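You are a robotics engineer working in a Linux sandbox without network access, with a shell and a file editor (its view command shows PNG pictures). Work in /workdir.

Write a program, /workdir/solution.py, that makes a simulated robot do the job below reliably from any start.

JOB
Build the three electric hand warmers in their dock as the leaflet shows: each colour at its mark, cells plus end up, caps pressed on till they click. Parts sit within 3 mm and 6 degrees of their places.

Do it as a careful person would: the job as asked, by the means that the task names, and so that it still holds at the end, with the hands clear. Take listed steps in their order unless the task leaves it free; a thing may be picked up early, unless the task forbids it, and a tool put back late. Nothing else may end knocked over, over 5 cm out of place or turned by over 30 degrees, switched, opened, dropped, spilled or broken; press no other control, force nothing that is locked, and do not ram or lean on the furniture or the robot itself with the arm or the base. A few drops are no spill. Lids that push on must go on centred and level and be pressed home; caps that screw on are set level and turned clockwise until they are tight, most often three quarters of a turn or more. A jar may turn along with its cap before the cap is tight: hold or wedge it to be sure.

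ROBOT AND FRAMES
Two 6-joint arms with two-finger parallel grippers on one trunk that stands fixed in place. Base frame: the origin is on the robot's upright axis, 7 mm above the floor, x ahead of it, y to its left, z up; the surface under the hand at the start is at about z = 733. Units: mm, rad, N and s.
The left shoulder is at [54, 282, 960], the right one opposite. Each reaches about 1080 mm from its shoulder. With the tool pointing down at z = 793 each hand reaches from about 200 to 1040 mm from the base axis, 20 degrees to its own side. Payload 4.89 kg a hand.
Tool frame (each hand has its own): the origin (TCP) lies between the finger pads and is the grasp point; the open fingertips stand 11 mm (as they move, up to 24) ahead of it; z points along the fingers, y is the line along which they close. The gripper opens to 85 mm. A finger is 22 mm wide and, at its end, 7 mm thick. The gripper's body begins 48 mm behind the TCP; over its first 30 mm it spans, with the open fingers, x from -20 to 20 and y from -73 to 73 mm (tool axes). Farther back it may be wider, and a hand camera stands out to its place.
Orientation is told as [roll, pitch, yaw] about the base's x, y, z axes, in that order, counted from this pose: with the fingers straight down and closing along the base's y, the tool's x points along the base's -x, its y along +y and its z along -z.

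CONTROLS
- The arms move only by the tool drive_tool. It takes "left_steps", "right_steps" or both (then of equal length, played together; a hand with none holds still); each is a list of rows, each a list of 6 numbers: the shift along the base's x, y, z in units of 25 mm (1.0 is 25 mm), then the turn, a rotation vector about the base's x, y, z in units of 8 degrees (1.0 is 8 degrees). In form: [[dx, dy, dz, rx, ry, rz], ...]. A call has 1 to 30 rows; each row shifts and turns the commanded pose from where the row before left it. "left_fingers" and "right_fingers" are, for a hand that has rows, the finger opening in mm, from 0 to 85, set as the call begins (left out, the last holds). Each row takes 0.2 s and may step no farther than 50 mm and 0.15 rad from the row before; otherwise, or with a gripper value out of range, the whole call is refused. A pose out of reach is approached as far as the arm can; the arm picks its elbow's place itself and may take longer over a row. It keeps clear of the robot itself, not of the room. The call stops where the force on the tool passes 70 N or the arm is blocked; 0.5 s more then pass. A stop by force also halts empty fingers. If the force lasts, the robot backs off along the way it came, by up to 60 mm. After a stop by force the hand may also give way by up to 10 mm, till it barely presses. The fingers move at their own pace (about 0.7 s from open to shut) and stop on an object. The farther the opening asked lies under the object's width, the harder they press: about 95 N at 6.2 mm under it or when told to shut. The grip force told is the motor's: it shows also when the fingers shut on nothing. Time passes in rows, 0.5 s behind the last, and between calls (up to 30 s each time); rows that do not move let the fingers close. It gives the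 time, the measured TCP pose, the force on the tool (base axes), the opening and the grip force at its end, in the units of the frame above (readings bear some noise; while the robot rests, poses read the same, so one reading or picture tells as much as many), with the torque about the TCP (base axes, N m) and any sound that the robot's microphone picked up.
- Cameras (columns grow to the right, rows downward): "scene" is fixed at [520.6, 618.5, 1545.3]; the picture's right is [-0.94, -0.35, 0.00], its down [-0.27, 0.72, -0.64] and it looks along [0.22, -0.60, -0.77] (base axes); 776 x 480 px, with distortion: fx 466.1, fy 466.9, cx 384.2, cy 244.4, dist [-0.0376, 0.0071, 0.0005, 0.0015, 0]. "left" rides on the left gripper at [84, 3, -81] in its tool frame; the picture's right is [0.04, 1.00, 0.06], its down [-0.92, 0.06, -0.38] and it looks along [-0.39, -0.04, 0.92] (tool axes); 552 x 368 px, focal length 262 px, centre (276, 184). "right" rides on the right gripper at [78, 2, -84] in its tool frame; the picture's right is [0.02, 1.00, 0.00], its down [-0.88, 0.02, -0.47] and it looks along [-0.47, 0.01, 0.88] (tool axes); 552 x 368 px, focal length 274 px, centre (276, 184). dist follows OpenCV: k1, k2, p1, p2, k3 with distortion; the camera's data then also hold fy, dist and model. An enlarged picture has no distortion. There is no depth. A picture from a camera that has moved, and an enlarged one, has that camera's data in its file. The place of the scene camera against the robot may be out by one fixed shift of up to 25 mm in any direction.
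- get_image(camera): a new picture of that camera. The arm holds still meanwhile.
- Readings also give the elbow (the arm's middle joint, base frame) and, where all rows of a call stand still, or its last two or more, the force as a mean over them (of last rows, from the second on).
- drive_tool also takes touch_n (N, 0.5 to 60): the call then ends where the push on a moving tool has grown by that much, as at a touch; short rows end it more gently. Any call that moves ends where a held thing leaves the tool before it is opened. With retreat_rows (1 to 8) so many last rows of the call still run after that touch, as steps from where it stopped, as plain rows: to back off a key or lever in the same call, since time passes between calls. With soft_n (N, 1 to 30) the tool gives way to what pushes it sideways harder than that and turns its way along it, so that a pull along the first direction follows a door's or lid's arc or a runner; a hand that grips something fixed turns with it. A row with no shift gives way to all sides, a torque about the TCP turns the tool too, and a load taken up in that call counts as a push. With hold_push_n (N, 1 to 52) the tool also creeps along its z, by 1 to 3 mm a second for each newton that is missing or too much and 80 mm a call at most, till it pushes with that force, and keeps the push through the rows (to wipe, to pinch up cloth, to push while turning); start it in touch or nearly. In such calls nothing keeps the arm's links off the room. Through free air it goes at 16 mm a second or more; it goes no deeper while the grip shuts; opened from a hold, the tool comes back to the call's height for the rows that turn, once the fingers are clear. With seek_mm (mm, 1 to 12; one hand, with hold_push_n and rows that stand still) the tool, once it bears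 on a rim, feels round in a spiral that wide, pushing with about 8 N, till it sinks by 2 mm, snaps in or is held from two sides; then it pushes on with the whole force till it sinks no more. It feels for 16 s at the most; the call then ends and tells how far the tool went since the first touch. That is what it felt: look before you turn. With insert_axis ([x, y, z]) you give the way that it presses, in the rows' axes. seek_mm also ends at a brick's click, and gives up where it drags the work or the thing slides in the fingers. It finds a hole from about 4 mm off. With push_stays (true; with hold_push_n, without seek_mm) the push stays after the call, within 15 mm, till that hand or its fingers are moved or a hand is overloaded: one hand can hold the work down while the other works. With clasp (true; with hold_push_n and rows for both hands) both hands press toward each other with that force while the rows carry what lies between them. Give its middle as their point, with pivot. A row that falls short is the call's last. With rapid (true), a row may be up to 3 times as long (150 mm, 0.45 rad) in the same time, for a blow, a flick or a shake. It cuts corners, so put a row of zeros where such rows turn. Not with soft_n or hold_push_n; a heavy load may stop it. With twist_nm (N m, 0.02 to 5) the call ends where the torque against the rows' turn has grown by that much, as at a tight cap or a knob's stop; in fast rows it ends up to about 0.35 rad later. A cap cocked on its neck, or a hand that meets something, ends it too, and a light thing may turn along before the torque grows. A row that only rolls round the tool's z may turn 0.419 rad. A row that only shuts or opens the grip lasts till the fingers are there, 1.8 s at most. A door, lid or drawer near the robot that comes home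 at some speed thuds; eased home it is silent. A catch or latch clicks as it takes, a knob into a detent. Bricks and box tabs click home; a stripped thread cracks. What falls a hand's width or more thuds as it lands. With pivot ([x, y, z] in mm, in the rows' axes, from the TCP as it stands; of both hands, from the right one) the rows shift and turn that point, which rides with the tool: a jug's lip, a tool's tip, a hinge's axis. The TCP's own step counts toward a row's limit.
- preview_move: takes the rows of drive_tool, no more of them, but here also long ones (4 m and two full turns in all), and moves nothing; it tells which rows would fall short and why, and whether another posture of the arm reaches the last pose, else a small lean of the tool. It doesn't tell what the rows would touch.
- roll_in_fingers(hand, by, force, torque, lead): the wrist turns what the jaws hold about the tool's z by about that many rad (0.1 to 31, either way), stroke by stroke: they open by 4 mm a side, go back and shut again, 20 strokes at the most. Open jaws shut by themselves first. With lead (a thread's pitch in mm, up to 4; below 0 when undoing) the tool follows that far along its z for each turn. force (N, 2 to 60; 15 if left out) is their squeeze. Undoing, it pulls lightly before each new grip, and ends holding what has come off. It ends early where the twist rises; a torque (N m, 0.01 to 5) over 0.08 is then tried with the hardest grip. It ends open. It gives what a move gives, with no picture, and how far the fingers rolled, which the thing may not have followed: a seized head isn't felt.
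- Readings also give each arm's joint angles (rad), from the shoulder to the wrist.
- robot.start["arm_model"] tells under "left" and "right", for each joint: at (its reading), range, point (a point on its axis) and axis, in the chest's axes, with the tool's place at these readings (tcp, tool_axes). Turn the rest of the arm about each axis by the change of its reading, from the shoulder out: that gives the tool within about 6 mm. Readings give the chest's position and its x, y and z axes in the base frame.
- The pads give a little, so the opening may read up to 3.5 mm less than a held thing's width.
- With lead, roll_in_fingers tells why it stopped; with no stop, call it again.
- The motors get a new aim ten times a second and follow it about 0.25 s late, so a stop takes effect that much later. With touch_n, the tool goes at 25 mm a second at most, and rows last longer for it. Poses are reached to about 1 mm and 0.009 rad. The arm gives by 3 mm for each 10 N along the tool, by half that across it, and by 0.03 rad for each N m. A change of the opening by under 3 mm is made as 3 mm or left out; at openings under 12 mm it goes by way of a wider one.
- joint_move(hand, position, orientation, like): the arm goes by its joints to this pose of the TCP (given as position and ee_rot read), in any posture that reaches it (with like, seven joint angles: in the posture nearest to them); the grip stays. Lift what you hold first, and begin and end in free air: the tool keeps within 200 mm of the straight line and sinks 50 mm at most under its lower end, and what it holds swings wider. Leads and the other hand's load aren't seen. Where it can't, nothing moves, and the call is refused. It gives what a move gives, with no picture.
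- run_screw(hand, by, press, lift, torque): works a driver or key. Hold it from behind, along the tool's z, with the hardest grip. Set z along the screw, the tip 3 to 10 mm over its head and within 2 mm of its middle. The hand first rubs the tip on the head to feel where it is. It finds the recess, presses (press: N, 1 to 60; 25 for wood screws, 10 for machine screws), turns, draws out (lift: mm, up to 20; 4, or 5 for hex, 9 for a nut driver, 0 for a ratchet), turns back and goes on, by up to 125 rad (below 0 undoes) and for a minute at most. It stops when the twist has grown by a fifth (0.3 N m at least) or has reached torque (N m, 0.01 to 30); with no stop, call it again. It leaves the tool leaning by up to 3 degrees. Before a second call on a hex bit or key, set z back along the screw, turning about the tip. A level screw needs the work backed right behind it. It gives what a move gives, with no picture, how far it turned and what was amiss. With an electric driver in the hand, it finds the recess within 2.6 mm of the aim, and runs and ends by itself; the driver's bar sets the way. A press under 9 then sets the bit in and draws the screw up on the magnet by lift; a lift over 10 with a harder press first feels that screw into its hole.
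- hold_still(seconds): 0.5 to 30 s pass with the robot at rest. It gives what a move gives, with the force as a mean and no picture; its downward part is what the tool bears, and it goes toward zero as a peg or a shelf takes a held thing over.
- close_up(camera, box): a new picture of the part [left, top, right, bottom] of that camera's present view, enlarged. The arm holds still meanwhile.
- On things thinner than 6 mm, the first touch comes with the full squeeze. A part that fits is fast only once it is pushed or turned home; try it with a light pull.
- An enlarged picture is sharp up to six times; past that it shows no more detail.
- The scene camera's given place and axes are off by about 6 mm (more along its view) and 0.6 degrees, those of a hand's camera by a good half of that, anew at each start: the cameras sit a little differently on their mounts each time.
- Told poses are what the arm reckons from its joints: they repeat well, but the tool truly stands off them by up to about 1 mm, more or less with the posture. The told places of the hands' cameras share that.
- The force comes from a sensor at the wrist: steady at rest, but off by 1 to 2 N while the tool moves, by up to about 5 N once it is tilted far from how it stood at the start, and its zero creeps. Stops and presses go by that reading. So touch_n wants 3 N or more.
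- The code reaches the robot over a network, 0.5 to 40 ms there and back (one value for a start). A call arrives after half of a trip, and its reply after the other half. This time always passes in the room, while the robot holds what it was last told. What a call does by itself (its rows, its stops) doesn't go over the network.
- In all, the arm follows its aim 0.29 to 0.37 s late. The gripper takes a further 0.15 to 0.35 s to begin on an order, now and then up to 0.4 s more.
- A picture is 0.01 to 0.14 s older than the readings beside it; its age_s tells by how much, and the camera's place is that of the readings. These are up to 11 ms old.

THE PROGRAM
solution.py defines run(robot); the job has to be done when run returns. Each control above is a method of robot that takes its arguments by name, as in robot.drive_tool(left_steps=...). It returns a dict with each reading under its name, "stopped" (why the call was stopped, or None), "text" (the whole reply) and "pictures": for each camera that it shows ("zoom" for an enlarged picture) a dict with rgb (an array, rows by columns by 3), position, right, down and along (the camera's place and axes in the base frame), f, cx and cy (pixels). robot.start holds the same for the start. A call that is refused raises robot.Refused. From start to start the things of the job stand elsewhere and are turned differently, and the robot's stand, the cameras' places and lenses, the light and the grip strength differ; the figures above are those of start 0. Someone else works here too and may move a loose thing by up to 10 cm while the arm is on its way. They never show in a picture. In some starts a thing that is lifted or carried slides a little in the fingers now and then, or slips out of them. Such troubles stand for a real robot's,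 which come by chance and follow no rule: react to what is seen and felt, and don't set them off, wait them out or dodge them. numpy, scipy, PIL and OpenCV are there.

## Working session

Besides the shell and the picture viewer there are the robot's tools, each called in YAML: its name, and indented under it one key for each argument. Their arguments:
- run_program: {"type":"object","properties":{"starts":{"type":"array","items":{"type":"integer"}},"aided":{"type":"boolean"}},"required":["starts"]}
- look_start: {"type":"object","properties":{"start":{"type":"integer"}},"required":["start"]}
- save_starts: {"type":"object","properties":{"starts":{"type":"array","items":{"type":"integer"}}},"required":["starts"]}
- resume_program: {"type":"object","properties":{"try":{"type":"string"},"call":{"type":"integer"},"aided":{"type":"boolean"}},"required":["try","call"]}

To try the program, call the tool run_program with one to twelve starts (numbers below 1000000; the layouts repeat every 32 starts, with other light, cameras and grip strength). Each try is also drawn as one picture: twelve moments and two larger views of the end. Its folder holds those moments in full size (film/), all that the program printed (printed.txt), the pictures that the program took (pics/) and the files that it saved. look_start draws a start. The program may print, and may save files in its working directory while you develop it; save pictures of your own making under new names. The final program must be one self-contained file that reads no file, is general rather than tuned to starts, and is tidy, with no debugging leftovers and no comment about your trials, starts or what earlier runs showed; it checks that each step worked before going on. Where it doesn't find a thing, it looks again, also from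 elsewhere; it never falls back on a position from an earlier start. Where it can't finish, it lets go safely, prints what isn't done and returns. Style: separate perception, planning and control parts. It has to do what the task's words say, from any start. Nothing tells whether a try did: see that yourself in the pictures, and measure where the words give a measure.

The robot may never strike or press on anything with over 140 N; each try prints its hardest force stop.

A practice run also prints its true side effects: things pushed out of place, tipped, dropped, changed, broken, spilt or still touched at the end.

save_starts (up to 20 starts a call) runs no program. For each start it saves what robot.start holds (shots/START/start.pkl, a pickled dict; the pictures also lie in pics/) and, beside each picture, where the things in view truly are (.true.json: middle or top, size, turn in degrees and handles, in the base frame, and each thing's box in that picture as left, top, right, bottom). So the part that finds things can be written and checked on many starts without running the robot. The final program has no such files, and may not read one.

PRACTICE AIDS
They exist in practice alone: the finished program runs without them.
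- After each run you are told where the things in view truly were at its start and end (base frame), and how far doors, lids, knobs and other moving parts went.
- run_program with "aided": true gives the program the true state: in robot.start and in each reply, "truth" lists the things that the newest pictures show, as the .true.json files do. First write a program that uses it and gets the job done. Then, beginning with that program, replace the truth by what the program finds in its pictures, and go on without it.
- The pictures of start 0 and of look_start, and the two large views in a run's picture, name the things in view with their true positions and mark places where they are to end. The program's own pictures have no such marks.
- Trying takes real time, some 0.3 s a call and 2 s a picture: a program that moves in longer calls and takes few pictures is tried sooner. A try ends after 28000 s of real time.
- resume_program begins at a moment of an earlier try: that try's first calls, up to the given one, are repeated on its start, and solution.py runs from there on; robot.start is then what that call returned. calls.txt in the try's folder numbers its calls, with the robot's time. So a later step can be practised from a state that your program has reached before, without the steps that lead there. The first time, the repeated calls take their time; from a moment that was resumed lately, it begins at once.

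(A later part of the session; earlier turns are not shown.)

run_program:
  starts: [40,44,45,46,47,48]
  aided: true

```text
start 40: the program ran to its end; ended at 1969 s after 1519 calls; force stops 0; side effects: none; picture: runs/019_start40/film.png
truly, at the start (base frame, mm): pink heater core middle [849.0, 402.0, 778.0], turned -14.0 degrees; pink metal shell middle [835.0, 244.0, 770.0], turned 52.0 degrees; rechargeable cell middle [885.0, -212.0, 778.0], turned 35.0 degrees; rechargeable cell middle [884.0, -315.0, 778.0], turned -62.0 degrees; contact bridge middle [780.0, -334.0, 753.0], turned -62.0 degrees; teal heater core middle [910.0, 284.0, 778.0], turned -90.0 degrees; teal metal shell middle [754.0, 430.0, 768.0], turned 177.0 degrees; rechargeable cell middle [1004.0, -377.0, 772.0], turned -33.0 degrees; rechargeable cell middle [823.0, -170.0, 778.0], turned -35.0 degrees; contact bridge middle [658.0, -389.0, 747.0], turned -158.0 degrees; purple heater core middle [738.0, 345.0, 778.0], turned -160.0 degrees; purple metal shell middle [808.0, 295.0, 768.0], turned 154.0 degrees; rechargeable cell middle [826.0, -271.0, 778.0], turned 157.0 degrees; rechargeable cell middle [831.0, -311.0, 778.0], turned 102.0 degrees; contact bridge middle [666.0, -184.0, 747.0], turned -72.0 degrees; pink warmer cap middle [569.0, 375.0, 757.0], turned 92.0 degrees
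truly, at the end (base frame, mm): pink heater core middle [782.0, 91.0, 785.0], turned -46.0 degrees; pink metal shell middle [782.0, 91.0, 789.0], turned 134.0 degrees; rechargeable cell middle [789.0, 82.0, 800.0], turned 58.0 degrees; rechargeable cell middle [890.0, -23.0, 800.0], turned -61.0 degrees; contact bridge middle [780.0, -334.0, 753.0], turned -62.0 degrees; teal heater core middle [839.0, 30.0, 785.0], turned -46.0 degrees; teal metal shell middle [839.0, 29.0, 789.0], turned 134.0 degrees; rechargeable cell middle [983.0, -107.0, 749.0], turned -162.0 degrees; rechargeable cell middle [847.0, 21.0, 800.0], turned -16.0 degrees; contact bridge middle [658.0, -389.0, 747.0], turned -158.0 degrees; purple heater core middle [897.0, -31.0, 785.0], turned 134.0 degrees; purple metal shell middle [897.0, -31.0, 789.0], turned 133.0 degrees; rechargeable cell middle [774.0, 98.0, 800.0], turned -162.0 degrees; rechargeable cell middle [832.0, 37.0, 800.0], turned -174.0 degrees; contact bridge middle [666.0, -184.0, 747.0], turned -72.0 degrees; pink warmer cap middle [569.0, 375.0, 757.0], turned 92.0 degrees
134 Setback: the pink core was dropped on purpose.
430 Setback: the cell was dropped on purpose.
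610 Setback: the cell was dropped on purpose.
794 Setback: the cell was dropped on purpose.
1022 Setback: the cell was dropped on purpose.
1200 Setback: no cell is to be found where it can be taken.
1323 Setback: no cell is to be found where it can be taken.
1449 Setback: no cell is to be found where it can be taken.
1573 Setback: no cell is to be found where it can be taken.
1700 Setback: no cell is to be found where it can be taken.
1828 Setback: no cell is to be found where it can be taken.
1954 Setback: no cell is to be found where it can be taken.
1969 Not done: cell of the purple warmer, bridge of the pink warmer, bridge of the teal warmer, bridge of the purple warmer, cap of the pink warmer, cap of the teal warmer, cap of the purple warmer.
calls 1520 pics 798

start 44: the program ran to its end; ended at 1484 s after 1175 calls; force stops 0; side effects: none; picture: runs/019_start44/film.png
truly, at the start (base frame, mm): pink heater core middle [882.0, 360.0, 769.0], turned -141.0 degrees; pink metal shell middle [805.0, 262.0, 759.0], turned 153.0 degrees; rechargeable cell middle [892.0, -222.0, 770.0], turned -48.0 degrees; rechargeable cell middle [867.0, -282.0, 770.0], turned 94.0 degrees; contact bridge middle [722.0, -280.0, 744.0], turned 18.0 degrees; teal heater core middle [915.0, 287.0, 769.0], turned 170.0 degrees; teal metal shell middle [810.0, 408.0, 759.0], turned 180.0 degrees; rechargeable cell middle [851.0, -367.0, 770.0], turned 24.0 degrees; rechargeable cell middle [789.0, -199.0, 770.0], turned -94.0 degrees; contact bridge middle [603.0, -265.0, 738.0], turned 155.0 degrees; purple heater core middle [885.0, 438.0, 769.0], turned 154.0 degrees; purple metal shell middle [779.0, 333.0, 759.0], turned -56.0 degrees; rechargeable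 cell middle [772.0, -299.0, 770.0], turned -39.0 degrees; rechargeable cell middle [829.0, -320.0, 770.0], turned 64.0 degrees; contact bridge middle [611.0, -363.0, 738.0], turned 42.0 degrees; pink warmer cap middle [610.0, 438.0, 748.0], turned 22.0 degrees
truly, at the end (base frame, mm): pink heater core middle [781.0, 105.0, 778.0], turned 131.0 degrees; pink metal shell middle [781.0, 105.0, 782.0], turned 131.0 degrees; contact bridge middle [896.0, -27.0, 826.0], turned -49.0 degrees; teal heater core middle [837.0, 39.0, 778.0], turned 131.0 degrees; teal metal shell middle [837.0, 39.0, 782.0], turned 131.0 degrees; contact bridge middle [837.0, 38.0, 826.0], turned 132.0 degrees; purple metal shell middle [896.0, -27.0, 782.0], turned -49.0 degrees; contact bridge middle [781.0, 105.0, 826.0], turned 130.0 degrees; pink warmer cap middle [781.0, 105.0, 823.0], turned -49.0 degrees; teal warmer cap middle [837.0, 39.0, 823.0], turned 131.0 degrees; purple warmer cap middle [896.0, -27.0, 823.0], turned 131.0 degrees; glue stick middle [600.0, 574.0, 779.0], turned 41.0 degrees
133 Setback: the teal core was dropped on purpose.
356 Setback: the pink shell was dropped on purpose.
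684 Setback: the cell was dropped on purpose.
842 Setback: the bridge was dropped on purpose.
947 Setback: the bridge is no longer where it was.
1095 Setback: the bridge was dropped on purpose.
1225 Setback: the bridge was dropped on purpose.
1484 All three warmers are built.
calls 1176 pics 578

start 45: the program ran to its end; ended at 1706 s after 1251 calls; force stops 0; side effects: none; picture: runs/019_start45/film.png
truly, at the start (base frame, mm): pink heater core middle [853.0, 431.0, 783.0], turned 43.0 degrees; pink metal shell middle [816.0, 542.0, 773.0], turned 31.0 degrees; rechargeable cell middle [937.0, -16.0, 781.0], turned -50.0 degrees; rechargeable cell middle [932.0, -135.0, 781.0], turned 59.0 degrees; contact bridge middle [656.0, -129.0, 750.0], turned -105.0 degrees; teal heater core middle [740.0, 366.0, 780.0], turned -2.0 degrees; teal metal shell middle [744.0, 509.0, 771.0], turned -83.0 degrees; rechargeable cell middle [1041.0, -202.0, 775.0], turned -8.0 degrees; rechargeable cell middle [860.0, -42.0, 781.0], turned 107.0 degrees; contact bridge middle [738.0, -245.0, 750.0], turned 17.0 degrees; purple heater core middle [842.0, 336.0, 780.0], turned 179.0 degrees; purple metal shell middle [750.0, 451.0, 771.0], turned -35.0 degrees; rechargeable cell middle [882.0, -123.0, 781.0], turned -137.0 degrees; rechargeable cell middle [883.0, -241.0, 781.0], turned 45.0 degrees; contact bridge middle [824.0, -236.0, 756.0], turned -132.0 degrees; pink warmer cap middle [480.0, 373.0, 760.0], turned 13.0 degrees
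truly, at the end (base frame, mm): pink heater core middle [819.0, 221.0, 788.0], turned -79.0 degrees; pink metal shell middle [819.0, 222.0, 792.0], turned 101.0 degrees; rechargeable cell middle [820.0, 211.0, 802.0], turned -108.0 degrees; rechargeable cell middle [836.0, 130.0, 802.0], turned 88.0 degrees; teal heater core middle [834.0, 140.0, 788.0], turned -79.0 degrees; teal metal shell middle [834.0, 140.0, 792.0], turned 101.0 degrees; rechargeable cell middle [848.0, 69.0, 802.0], turned 89.0 degrees; rechargeable cell middle [833.0, 150.0, 802.0], turned 10.0 degrees; purple heater core middle [850.0, 59.0, 788.0], turned 101.0 degrees; purple metal shell middle [850.0, 58.0, 792.0], turned -79.0 degrees; rechargeable cell middle [817.0, 232.0, 802.0], turned 0.0 degrees; pink warmer cap middle [819.0, 221.0, 830.0], turned -79.0 degrees; teal warmer cap middle [834.0, 140.0, 830.0], turned 101.0 degrees; purple warmer cap middle [850.0, 59.0, 830.0], turned -79.0 degrees; warmer parts tray middle [754.0, 427.0, 748.0], turned -83.0 degrees
195 Setback: the pink core was dropped on purpose.
353 Setback: the pink shell was dropped on purpose.
651 Setback: the cell was dropped on purpose.
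851 Setback: the cell was dropped on purpose.
1051 Setback: the cell was dropped on purpose.
1317 Setback: the cell was dropped on purpose.
1706 All three warmers are built.
calls 1252 pics 601

start 46: the program ran to its end; ended at 1327 s after 1090 calls; force stops 0; side effects: none; picture: runs/019_start46/film.png
truly, at the start (base frame, mm): pink heater core middle [893.0, 237.0, 771.0], turned -158.0 degrees; pink metal shell middle [885.0, 343.0, 761.0], turned -126.0 degrees; rechargeable cell middle [909.0, -295.0, 771.0], turned 125.0 degrees; rechargeable cell middle [894.0, -367.0, 771.0], turned 12.0 degrees; contact bridge middle [649.0, -203.0, 740.0], turned -9.0 degrees; teal heater core middle [1008.0, 166.0, 773.0], turned -90.0 degrees; teal metal shell middle [822.0, 238.0, 761.0], turned -71.0 degrees; rechargeable cell middle [949.0, -414.0, 765.0], turned -171.0 degrees; rechargeable cell middle [877.0, -306.0, 771.0], turned 83.0 degrees; contact bridge middle [625.0, -412.0, 740.0], turned -12.0 degrees; purple heater core middle [974.0, 267.0, 771.0], turned -130.0 degrees; purple metal shell middle [946.0, 344.0, 761.0], turned -152.0 degrees; rechargeable cell middle [845.0, -333.0, 771.0], turned -11.0 degrees; rechargeable cell middle [764.0, -385.0, 771.0], turned 96.0 degrees; contact bridge middle [684.0, -264.0, 740.0], turned -180.0 degrees; pink warmer cap middle [810.0, 165.0, 756.0], turned 163.0 degrees
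truly, at the end (base frame, mm): pink heater core middle [932.0, 7.0, 778.0], turned -142.0 degrees; pink metal shell middle [885.0, 343.0, 761.0], turned -126.0 degrees; rechargeable cell middle [909.0, -295.0, 771.0], turned 125.0 degrees; rechargeable cell middle [894.0, -367.0, 771.0], turned 12.0 degrees; contact bridge middle [649.0, -203.0, 740.0], turned -9.0 degrees; teal heater core middle [1080.0, 219.0, 747.0], turned -98.0 degrees; teal metal shell middle [822.0, 238.0, 761.0], turned -71.0 degrees; rechargeable cell middle [949.0, -414.0, 765.0], turned -171.0 degrees; rechargeable cell middle [877.0, -306.0, 771.0], turned 83.0 degrees; contact bridge middle [625.0, -412.0, 740.0], turned -12.0 degrees; purple heater core middle [801.0, -95.0, 778.0], turned -142.0 degrees; purple metal shell middle [946.0, 344.0, 761.0], turned -152.0 degrees; rechargeable cell middle [845.0, -333.0, 771.0], turned -11.0 degrees; rechargeable cell middle [764.0, -385.0, 771.0], turned 96.0 degrees; contact bridge middle [684.0, -264.0, 740.0], turned -180.0 degrees; pink warmer cap middle [810.0, 165.0, 756.0], turned 163.0 degrees
136 Setback: the purple core was dropped on purpose.
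292 Setback: the teal core was dropped on purpose.
476 Setback: the fingers did not get the teal core.
613 Setback: the fingers did not get the teal core.
754 Setback: the fingers did not get the teal core.
896 Setback: the fingers did not get the teal core.
1035 Setback: the fingers did not get the teal core.
1184 Setback: the fingers did not get the teal core.
1321 Setback: the fingers did not get the teal core.
1327 Not done: core of the teal warmer, shell of the pink warmer, shell of the teal warmer, shell of the purple warmer, cell of the pink warmer, cell of the pink warmer, cell of the teal warmer, cell of the teal warmer, cell of the purple warmer, cell of the purple warmer, bridge of the pink warmer, bridge of the teal warmer, bridge of the purple warmer, cap of the pink warmer, cap of the teal warmer, cap of the purple warmer.
calls 1091 pics 603

start 47: the program ran to its end; ended at 2083 s after 1666 calls; force stops 0; side effects: none; picture: runs/019_start47/film.png
truly, at the start (base frame, mm): pink heater core middle [949.0, 134.0, 771.0], turned 93.0 degrees; pink metal shell middle [865.0, 83.0, 761.0], turned 105.0 degrees; rechargeable cell middle [901.0, -395.0, 771.0], turned -136.0 degrees; rechargeable cell middle [898.0, -441.0, 771.0], turned -49.0 degrees; contact bridge middle [613.0, -387.0, 741.0], turned 99.0 degrees; teal heater core middle [1029.0, 49.0, 773.0], turned 120.0 degrees; teal metal shell middle [903.0, 167.0, 761.0], turned -105.0 degrees; rechargeable cell middle [851.0, -609.0, 765.0], turned -26.0 degrees; rechargeable cell middle [882.0, -365.0, 771.0], turned -173.0 degrees; contact bridge middle [661.0, -460.0, 741.0], turned 133.0 degrees; purple heater core middle [989.0, 160.0, 771.0], turned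 -57.0 degrees; purple metal shell middle [944.0, 235.0, 761.0], turned 36.0 degrees; rechargeable cell middle [797.0, -421.0, 771.0], turned -105.0 degrees; rechargeable cell middle [864.0, -503.0, 771.0], turned -74.0 degrees; contact bridge middle [598.0, -533.0, 741.0], turned -28.0 degrees; pink warmer cap middle [834.0, 192.0, 757.0], turned -59.0 degrees
truly, at the end (base frame, mm): pink heater core middle [893.0, -101.0, 778.0], turned 86.0 degrees; pink metal shell middle [893.0, -101.0, 782.0], turned -94.0 degrees; rechargeable cell middle [888.0, -171.0, 792.0], turned -50.0 degrees; contact bridge middle [882.0, -261.0, 822.0], turned 86.0 degrees; teal heater core middle [888.0, -181.0, 778.0], turned -94.0 degrees; teal metal shell middle [888.0, -181.0, 782.0], turned -94.0 degrees; rechargeable cell middle [893.0, -91.0, 792.0], turned 22.0 degrees; purple heater core middle [882.0, -261.0, 778.0], turned 86.0 degrees; purple metal shell middle [882.0, -260.0, 782.0], turned 86.0 degrees; rechargeable cell middle [893.0, -111.0, 792.0], turned 68.0 degrees; pink warmer cap middle [893.0, -101.0, 819.0], turned -94.0 degrees; teal warmer cap middle [888.0, -181.0, 819.0], turned 86.0 degrees; purple warmer cap middle [882.0, -261.0, 819.0], turned 86.0 degrees
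256 Setback: the pink shell was dropped on purpose.
392 Setback: the shell of the pink warmer is not in its place.
536 Setback: the teal shell slipped out of the fingers.
667 Setback: the teal shell was dropped on purpose.
833 Setback: the purple shell was dropped on purpose.
1028 Setback: the cell was dropped on purpose.
1338 Setback: the cell slipped out of the fingers.
1468 Setback: the cell was dropped on purpose.
1615 Setback: the cell slipped out of the fingers.
1772 Setback: the bridge was dropped on purpose.
2083 All three warmers are built.
calls 1667 pics 826

start 48: the program ran to its end; ended at 1744 s after 1274 calls; force stops 0; side effects: none; picture: runs/019_start48/film.png
truly, at the start (base frame, mm): pink heater core middle [975.0, 349.0, 767.0], turned 84.0 degrees; pink metal shell middle [895.0, 326.0, 758.0], turned -126.0 degrees; rechargeable cell middle [954.0, -237.0, 762.0], turned 28.0 degrees; rechargeable cell middle [886.0, -328.0, 768.0], turned 30.0 degrees; contact bridge middle [638.0, -257.0, 738.0], turned 32.0 degrees; teal heater core middle [877.0, 198.0, 767.0], turned 72.0 degrees; teal metal shell middle [828.0, 263.0, 758.0], turned 25.0 degrees; rechargeable cell middle [938.0, -452.0, 762.0], turned 30.0 degrees; rechargeable cell middle [835.0, -216.0, 768.0], turned 42.0 degrees; contact bridge middle [729.0, -329.0, 744.0], turned -2.0 degrees; purple heater core middle [972.0, 286.0, 767.0], turned 149.0 degrees; purple metal shell middle [901.0, 254.0, 758.0], turned -43.0 degrees; rechargeable cell middle [819.0, -341.0, 768.0], turned -25.0 degrees; rechargeable cell middle [855.0, -375.0, 768.0], turned 130.0 degrees; contact bridge middle [670.0, -361.0, 738.0], turned -94.0 degrees; pink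 warmer cap middle [640.0, 356.0, 747.0], turned -88.0 degrees
truly, at the end (base frame, mm): pink heater core middle [895.0, 48.0, 775.0], turned 63.0 degrees; pink metal shell middle [895.0, 48.0, 778.0], turned -117.0 degrees; rechargeable cell middle [826.0, -86.0, 788.0], turned 80.0 degrees; rechargeable cell middle [862.0, -15.0, 788.0], turned -153.0 degrees; contact bridge middle [638.0, -257.0, 738.0], turned 32.0 degrees; teal heater core middle [858.0, -24.0, 775.0], turned 63.0 degrees; teal metal shell middle [858.0, -24.0, 778.0], turned 63.0 degrees; rechargeable cell middle [854.0, -33.0, 788.0], turned 96.0 degrees; rechargeable cell middle [856.0, -239.0, 746.0], turned 44.0 degrees; contact bridge middle [729.0, -329.0, 744.0], turned -2.0 degrees; purple heater core middle [821.0, -95.0, 775.0], turned -118.0 degrees; purple metal shell middle [821.0, -95.0, 778.0], turned -118.0 degrees; rechargeable cell middle [890.0, 39.0, 788.0], turned -131.0 degrees; rechargeable cell middle [816.0, -104.0, 788.0], turned 155.0 degrees; contact bridge middle [670.0, -361.0, 738.0], turned -94.0 degrees; pink warmer cap middle [640.0, 356.0, 747.0], turned -88.0 degrees
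163 Setback: the purple core was dropped on purpose.
455 Setback: the cell was dropped on purpose.
670 Setback: the cell was dropped on purpose.
969 Setback: no cell is to be found where it can be taken.
1092 Setback: no cell is to be found where it can be taken.
1222 Setback: no cell is to be found where it can be taken.
1352 Setback: no cell is to be found where it can be taken.
1478 Setback: no cell is to be found where it can be taken.
1602 Setback: no cell is to be found where it can be taken.
1730 Setback: no cell is to be found where it can be taken.
1744 Not done: cell of the pink warmer, bridge of the pink warmer, bridge of the teal warmer, bridge of the purple warmer, cap of the pink warmer, cap of the teal warmer, cap of the purple warmer.
calls 1275 pics 650
```

```bash
cd /workdir && ls && wc -l src/* && cat build.py && ls runs | tail -20
```

```text
att.py
build.py
dbg.py
dev.py
ed.py
exp
lg
mont.py
pics
py
rec.py
replay.py
runs
shots
show.py
sol.py
solution.py
src
start0
stress.py
tmp
truthlib.py
   232 src/1_models.py
   253 src/2_vision.py
    88 src/3_dock.py
   173 src/4_room.py
   233 src/5_parts.py
   206 src/6_bench.py
   421 src/7_plan.py
   112 src/8_control.py
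   349 src/9_job.py
  2067 total
import glob,sys
src=''.join(open(f).read() for f in sorted(glob.glob('/workdir/src/[0-9]*.py')))
open('/workdir/sol.py','w').write(src)
if len(sys.argv)>1:
    extra=''.join(open(f).read() for f in sys.argv[1:] if f!='final')
    open('/workdir/solution.py','w').write(src+extra)
015_start32
016_start32
017_start12
017_start13
017_start14
017_start15
017_start16
017_start5
018_start10
018_start17
018_start18
018_start19
018_start37
018_start8
019_start40
019_start44
019_start45
019_start46
019_start47
019_start48
```

```bash
cd /workdir && cat src/9_job.py
```

```text
# ======================================================================================
# The job
# ======================================================================================

class Job:
    MOST_SETBACKS = 7  # for one part
    MOST_MOVES = 6  # for one part
    MOST_PRESS = 62.0
    MOST_PROUD = 1.8  # a part that stands higher is pressed
    TOLERANCE = 2.8
    TRIES = ((0, 0), (0, 0), (0, 1.3), (0, -1.3), (1.3, 0), (-1.3, 0))  # sideways offsets

    def __init__(self, robot):
        self.robot = robot
        self.arms = {side: Arm(robot, side) for side in SIDES}
        self.bench = self.planner = None

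    # ---- getting about ----

    def travel(self, arm, goal, fingers=None):
        """Brings the arm to a pose in free air, with the other arm out of the way."""
        for other in self.arms.values():
            if other is not arm:
                self.park(other)
        self.cross(arm, goal, fingers)

    def park(self, arm):
        if arm.distance_to(parking_pose(arm.side)) > 10:
            self.cross(arm, parking_pose(arm.side), FULL_OPENING)

    def cross(self, arm, goal, fingers=None):
        poses = [goal]
        if self.bench:
            poses = Terrain(self.bench).path(arm.side, arm.aim, goal, max(arm.opening, fingers or 0), arm.load)
        arm.go(poses, 25.0 if arm.load else 48.0, fingers)

    # ---- looking ----

    def locate_trays(self):
        picture = self.robot.get_image(camera="scene")["pictures"]["scene"]
        views = [View(picture, Camera(picture, np.eye(4)))]
        for x, y in ((560, 280), (680, 120), (680, 440)):
            for side, arm in self.arms.items():
                self.travel(arm, shift(x, y * SIDES[side], 1120) @ turn(y=-10) @ FINGERS_DOWN)
                views.append(arm.look())
            trays = find_trays(views, WORK_LEVEL + TRAY_RIM)
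            if len(trays) >= 2:
                return trays
        raise Setback("the trays are not to be seen")

    def survey(self):
        """Looks the whole workplace over, starting with both arms parked, and brings the bench up to date."""
        far_views = [arm.look() for arm in self.arms.values()]
        trays = self.bench.trays if self.bench else self.locate_trays()
        overview = []
        for side, arm in reversed(self.arms.items()):
            for pose in survey_poses(side, trays):
                self.travel(arm, pose, FULL_OPENING)
                overview.append(arm.look())
        if not self.bench:
            self.locate_fixtures(overview)
        self.bench.loose, views = [], overview
        for find in (self.bench.resting_candidates, self.bench.askew_candidates):
            candidates = find(overview)
            views = views + self.inspect(self.bench.shortlist(candidates, 0.36, spare=1))
            self.bench.take_stock(self.bench.loose + candidates, views)
        self.bench.map_obstacles(overview + far_views)

    def locate_fixtures(self, overview):
        found = find_dock(overview)
        if found is None:
            raise Setback("the dock is not to be seen")
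        bench = Bench(overview, *calibrate(overview, *found))
        if len(bench.trays) < 2:
            raise Setback("the trays are not to be seen")
        self.bench, self.planner = bench, Planner(bench, {side: arm.camera for side, arm in self.arms.items()})

    def inspect(self, parts):
        """Enlarged views of all the parts, each from several sides, and of both ends of those that lie."""
        places, views = np.array(sorted((part.middle for part in parts), key=lambda place: -place[1])), []
        while len(places):
            group = np.linalg.norm(places - places[0], axis=1) < 300
            side, poses = inspection_poses((places[group].min(0) + places[group].max(0)) / 2)
            for pose in poses:
                self.travel(self.arms[side], pose, FULL_OPENING)
                left = places[group]
                while len(left):
                    near = np.linalg.norm(left - left[0], axis=1) < 75
                    views.append(self.arms[side].look_at((left[near].min(0) + left[near].max(0)) / 2, 75))
                    left = left[~near]
            places = places[~group]
        return views + [self.look_from(end * part.pose[:3, 2] + UP, part.middle)
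                        for part in parts if part.tipped == 1 for end in (TOP, BOTTOM)]

    def face(self, direction, point):
        """Brings an arm to where it sees the point from about that direction; tells which arm."""
        side, tool = self.planner.viewing(point, direction)
        self.travel(self.arms[side], tool, FULL_OPENING)
        return self.arms[side]

    def look_from(self, direction, point):
        return self.face(direction, point).look_at(point, 50)

    def watch(self, arm, point):
        """Exact views of a point over the dock, by the arm that is there and by the parked one."""
        other = next(other for other in self.arms.values() if other is not arm)
        return self.bench.registered([arm.look_at(point, 60), other.look_at(point, 60)], arm.boxes(load=True))

    # ---- taking and placing ----

    def take(self, arm, move):
        """Looks at the part from close above, and takes hold of it."""
        part, tool = move.part, move.part.pose @ move.grasp
        tips = apply(tool, pad_shape(move.width).corners)[:, 2].min()
        rise = part.corners[:, 2].max() - tips
        way = unit(UP - tool[:3, 1] * tool[2, 1])
        self.travel(arm, shift(*way * (rise + 25)) @ tool, move.width + FINGER_GAP)
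        view = arm.look_at(part.middle, 48)
        seen = refit(part, [view], [1.5, 1.5, 0.7, 0.3, 0.3, 3], self.bench.blockers(but=part))
        if seen.merit < 0.5 or np.linalg.norm(seen.middle - part.middle) > 5:
            raise Setback(f"the {part} is no longer where it was", tool)
        tool = seen.pose @ move.grasp
        arm.go([shift(*way * (rise + 6)) @ tool], pace=12.0)
        arm.feel_to(tool, 6)
        if arm.distance_to(tool) > 2.5:
            raise Setback(f"the fingers met something on their way to the {part}", tool)
        pinch = [0, 0, fingertip(move.width)]
        x, _, z = apply(inverse(arm.pose) @ tool, pinch) - pinch
        arm.set_fingers(move.width - arm.SQUEEZE)
        if not arm.holding or abs(arm.opening - move.width) > 3.5:
            arm.set_fingers(max(arm.opening, move.width) + FINGER_GAP)
            raise Setback(f"the fingers did not get the {part}", tool)
        self.bench.loose.remove(part)
        arm.load = replace(part, pose=shift(x, 0, z) @ inverse(move.grasp))

    def check_hold(self, arm, views):
        """Measures how the part sits between the fingers, where it may have slid down or swung."""
        held = arm.carried()
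        pinch = shift(*apply(arm.pose, [0, 0, fingertip(arm.opening) - 6])) @ turn(z=heading(arm.pose[:3, 1]) - 90)
        blockers = arm.boxes() + self.bench.blockers() + self.bench.obstacle_boxes()
        slid, swung = (refit(held, views, freedom, blockers, frame=pinch, reaches=(16, 8, 4, 2, 1))
                       for freedom in ([0.7, 0.7, 6, 0.3, 0.6, 0.3], [4, 0.7, 6, 0.3, 10, 0.3]))
        seen = swung if swung.merit > slid.merit + 0.08 else slid
        if seen.merit < 0.45:
            raise Setback(f"the {held} does not sit in the fingers as it should")
        arm.load.pose = inverse(arm.pose) @ seen.pose

    def let_go(self, arm):
        top = arm.carried().corners[:, 2].max()
        arm.load = None
        arm.set_fingers(arm.opening + FINGER_GAP)
        arm.rise(top + 25 - apply(arm.pose, pad_shape(arm.opening).corners)[:, 2].min())

    def set_down(self, arm, spot):
        """Puts the part on the table, and sees that it stays there."""
        self.travel(arm, shift(z=25) @ spot @ inverse(arm.load.pose))
        self.check_hold(arm, [arm.look_at(arm.carried().middle, 50)])
        tool = spot @ inverse(arm.load.pose)
        arm.go([shift(z=8) @ tool], pace=10.0)
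        arm.feel_to(shift(z=-1) @ tool, 4)
        part = replace(arm.load, pose=spot)
        self.let_go(arm)
        self.find_again(arm, [part])

    def draw_out(self, part, pull, side, tool):
        """Slides a part into the open under the shut fingertips."""
        arm = self.arms[side]
        self.travel(arm, shift(z=25) @ tool, 0.0)
        arm.go([shift(z=7) @ tool], pace=10.0)
        if not arm.follow([shift(z=-10) @ tool], pace=1.5, touch_n=4):
            arm.follow([shift(*pull) @ arm.aim], pace=3.0, hold_push_n=4, insert_axis=[0, 0, -1])
            arm.aim = arm.pose
        arm.rise(35, pace=8.0)
        self.bench.loose.remove(part)
        self.find_again(arm, [replace(part, pose=shift(*share * pull) @ part.pose) for share in np.linspace(1, 0, 7)])

    def find_again(self, arm, guesses):
        """Sees where a part lies that the arm has just left."""
        place = guesses[0].middle
        views = [arm.look_at(place, 48)]
        views.append(self.look_from(np.cross(UP, unit(views[0].eye - place)) + UP, place))
        part = max((judged(refit(guess, views), views) for guess in guesses), key=lambda fit: fit.merit)
        if part.merit < 0.5:
            raise Setback(f"the {part} is not where it was put")
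        self.bench.loose.append(part)

    def insert(self, arm, seat, spin):
        """Lines the part up with its seat by sight and lowers it in by feel."""
        bench, entry = self.bench, ENTRY[seat.kind] * self.bench.scale
        home = bench.aim_for(seat, "core")
        planned = home @ spin @ inverse(arm.load.pose)
        self.travel(arm, shift(z=entry + 18) @ planned)
        for x, y in self.TRIES:
            views = self.watch(arm, apply(home, [0, 0, entry + 10]))
            self.check_hold(arm, views)
            if seat.kind == "cap":
                self.check_bridge(*bench.fellows(seat, "bridge"), arm, views)
            grasp = spin @ inverse(arm.load.pose)
            if angle_between((home @ grasp)[:3, 2], planned[:3, 2]) > 15:
                break
            meeting = bench.aim_for(seat, MATES[seat.kind]) @ shift(x, y, entry)
            above, *way = self.planner.way_in(arm.side, seat.kind, meeting, grasp, arm.opening)
            arm.go([above], pace=10.0)
            snaps = arm.snaps
            if arm.follow(way, pace=2.5, touch_n=7):
                self.lower(arm, home, grasp)
            height = arm.carried().pose[2, 3] - home[2, 3]
            if height < entry - min(entry / 2, 14):
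                self.let_go(arm)
                seat.filled, seat.clicked = True, arm.snaps > snaps
                return
            arm.rise(entry + 18 - height, pace=10.0)
        raise Setback(f"the {arm.load} does not go into its place", planned)

    def lower(self, arm, home, grasp):
        """Lowers an entered part as far as the hand has room; where it catches, it is eased to each side in turn."""
        room = -Terrain(self.bench).intrusion(apply(home @ grasp, hand_points(round(arm.opening + FINGER_GAP))), 0)
        mouth = home[2, 3] + ENTRY[arm.load.kind] * self.bench.scale
        for x, y in self.TRIES:
            tool = home @ shift(x, y, max(-1.0, 1.0 - room)) @ grasp
            arrived = arm.follow([shift(z=arm.aim[2, 3] - tool[2, 3]) @ tool, tool], pace=2.5, touch_n=7)
            if arrived or not home[2, 3] + 3.4 < arm.carried().pose[2, 3] < mouth - 8:
                return
            arm.rise(3)

    def check_bridge(self, seat, arm, views):
        """Sees that a bridge, which lies loose on its cells, is still in place before it is covered."""
        seat.done = False
        if self.check_seat(seat, arm, views) > self.TOLERANCE:
            raise Setback(f"the {seat} has lifted")
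        seat.done = True

    def check_seat(self, seat, arm, views=None):
        """Sees that the part is in its seat, with the arm over it; tells how proud it stands."""
        bench, part = self.bench, self.bench.part_at(seat)
        views = views or self.watch(arm, part.top - 15 * UP)
        blockers = arm.boxes(load=True) + bench.seat_blockers(seat)
        seen = max((refit(replace(part, pose=shift(z=z) @ part.pose), views, [0.7, 0.7, 2, 1, 1, 1], blockers)
                    for z in np.arange(0, ENTRY[seat.kind], 7)), key=lambda fit: fit.merit)
        if seen.merit < 0.55 or not bench.entered(seen, seat):
            seat.filled = False
            raise Setback(f"the {seat} is not in its place")
        seat.offset = seen.top - part.top
        return seat.offset[2]

    def press(self, seat, force):
        """Presses on the part's top until it snaps or the force is reached; tells which arm did."""
        part = self.bench.part_at(seat)
        opening = {"shell": part.shape.size[1] - 4, "cap": 12.0}.get(seat.kind, 0.0)
        yaws = heading(part.pose[:3, 0]) + np.arange(0, 360, 180 if seat.kind == "shell" else 15)
        plan = self.planner.pressing(part.top, opening, yaws)
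        if plan is None:
            raise Setback(f"the {seat} cannot be reached from above")
        arm, tool = self.arms[plan[0]], plan[1]
        self.travel(arm, shift(z=seat.offset[2] + 20) @ tool, opening)
        arm.go([shift(z=seat.offset[2] + 8) @ tool], pace=10.0)
        snaps, unloaded = arm.snaps, arm.force[2]
        arm.feel_to(shift(z=-3) @ tool, 5)
        for _ in range(30):
            push = arm.force[2] - unloaded
            if arm.snaps > snaps or push > force - 3 or arm.pose[2, 3] < tool[2, 3] - 4:
                break
            arm.rise(-np.clip((force - push) / 3, 1, 3.5), pace=2.0)
        arm.rise(push / 2 + 25, pace=12.0)
        seat.clicked |= arm.snaps > snaps
        return arm

    def finish(self, seat, arm):
        """Sees that the part is home, pressing it where it is not; a cap is pressed until it clicks."""
        proud = self.check_seat(seat, arm)
        for _ in range(2):
            if proud > self.MOST_PROUD or (seat.kind == "cap" and not seat.clicked):
                proud = self.check_seat(seat, self.press(seat, self.MOST_PRESS))
        if proud > self.TOLERANCE:
            raise Setback(f"the {seat} does not go home")
        if seat.kind == "cap" and not seat.clicked:
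            print(f"The {seat} is pressed fully down, but no click was heard.")
        seat.done = True

    def advance(self):
        """Does the next thing toward the step whose turn it is."""
        kind = self.bench.step()
        for seat in self.bench.seats:
            if seat.filled and not seat.done:
                return self.finish(seat, self.face(UP, self.bench.part_at(seat).top))
        move = self.planner.next_move(kind)
        if move is None:
            drag = self.planner.next_drag(kind)
            if drag is None:
                raise Setback(f"no {kind} is to be found where it can be taken")
            return self.draw_out(*drag)
        arm = self.arms[move.side]
        self.take(arm, move)
        if move.seat is None:
            return self.set_down(arm, move.spot @ move.spin)
        self.insert(arm, move.seat, move.spin)
        return self.finish(move.seat, arm)

    # ---- the whole ----

    def withdraw(self):
        """Lifts the hands clear, puts down what is still held and parks the arms."""
        for arm in self.arms.values():
            if arm.pose[2, 3] < WORK_LEVEL + 200:
                arm.rise(70)
            if arm.load:
                tool = self.planner.laying_aside(arm.side, arm.carried(), arm.pose, arm.opening)
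                self.travel(arm, shift(z=40) @ tool)
                arm.feel_to(shift(z=-10) @ tool, 4)
                self.let_go(arm)
                arm.rise(50)
            self.park(arm)

    def undone(self):
        return [str(seat) for seat in self.bench.seats if not seat.done] if self.bench else ["everything"]

    def progress(self):
        return len(self.bench.seated()) if self.bench else 0

    def build(self):
        """Works through the steps; after each setback it looks the workplace over anew."""
        setbacks = collections.Counter()
        while setbacks[self.progress()] <= self.MOST_SETBACKS + 1:
            try:
                self.withdraw()
                if not self.undone() or setbacks[self.progress()] >= self.MOST_SETBACKS:
                    return
                self.survey()
                moves = collections.Counter()
                while self.undone():
                    moves[self.progress()] += 1
                    if moves[self.progress()] > self.MOST_MOVES:
                        raise Setback(f"no {self.bench.step()} gets any nearer to its place")
                    self.advance()
            except (Setback, self.robot.Refused) as setback:
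                print(f"Setback: {setback}.")
                setbacks[self.progress()] += 1
                if self.bench and getattr(setback, "tool", None) is not None:
                    self.bench.awkward.append(setback.tool)
                if self.bench and isinstance(setback, Bump):
                    self.bench.bumps.append(setback.outline)


def run(robot):
    job = Job(robot)
    job.build()
    print("Not done: " + ", ".join(job.undone()) + "." if job.undone() else "All three warmers are built.")
```

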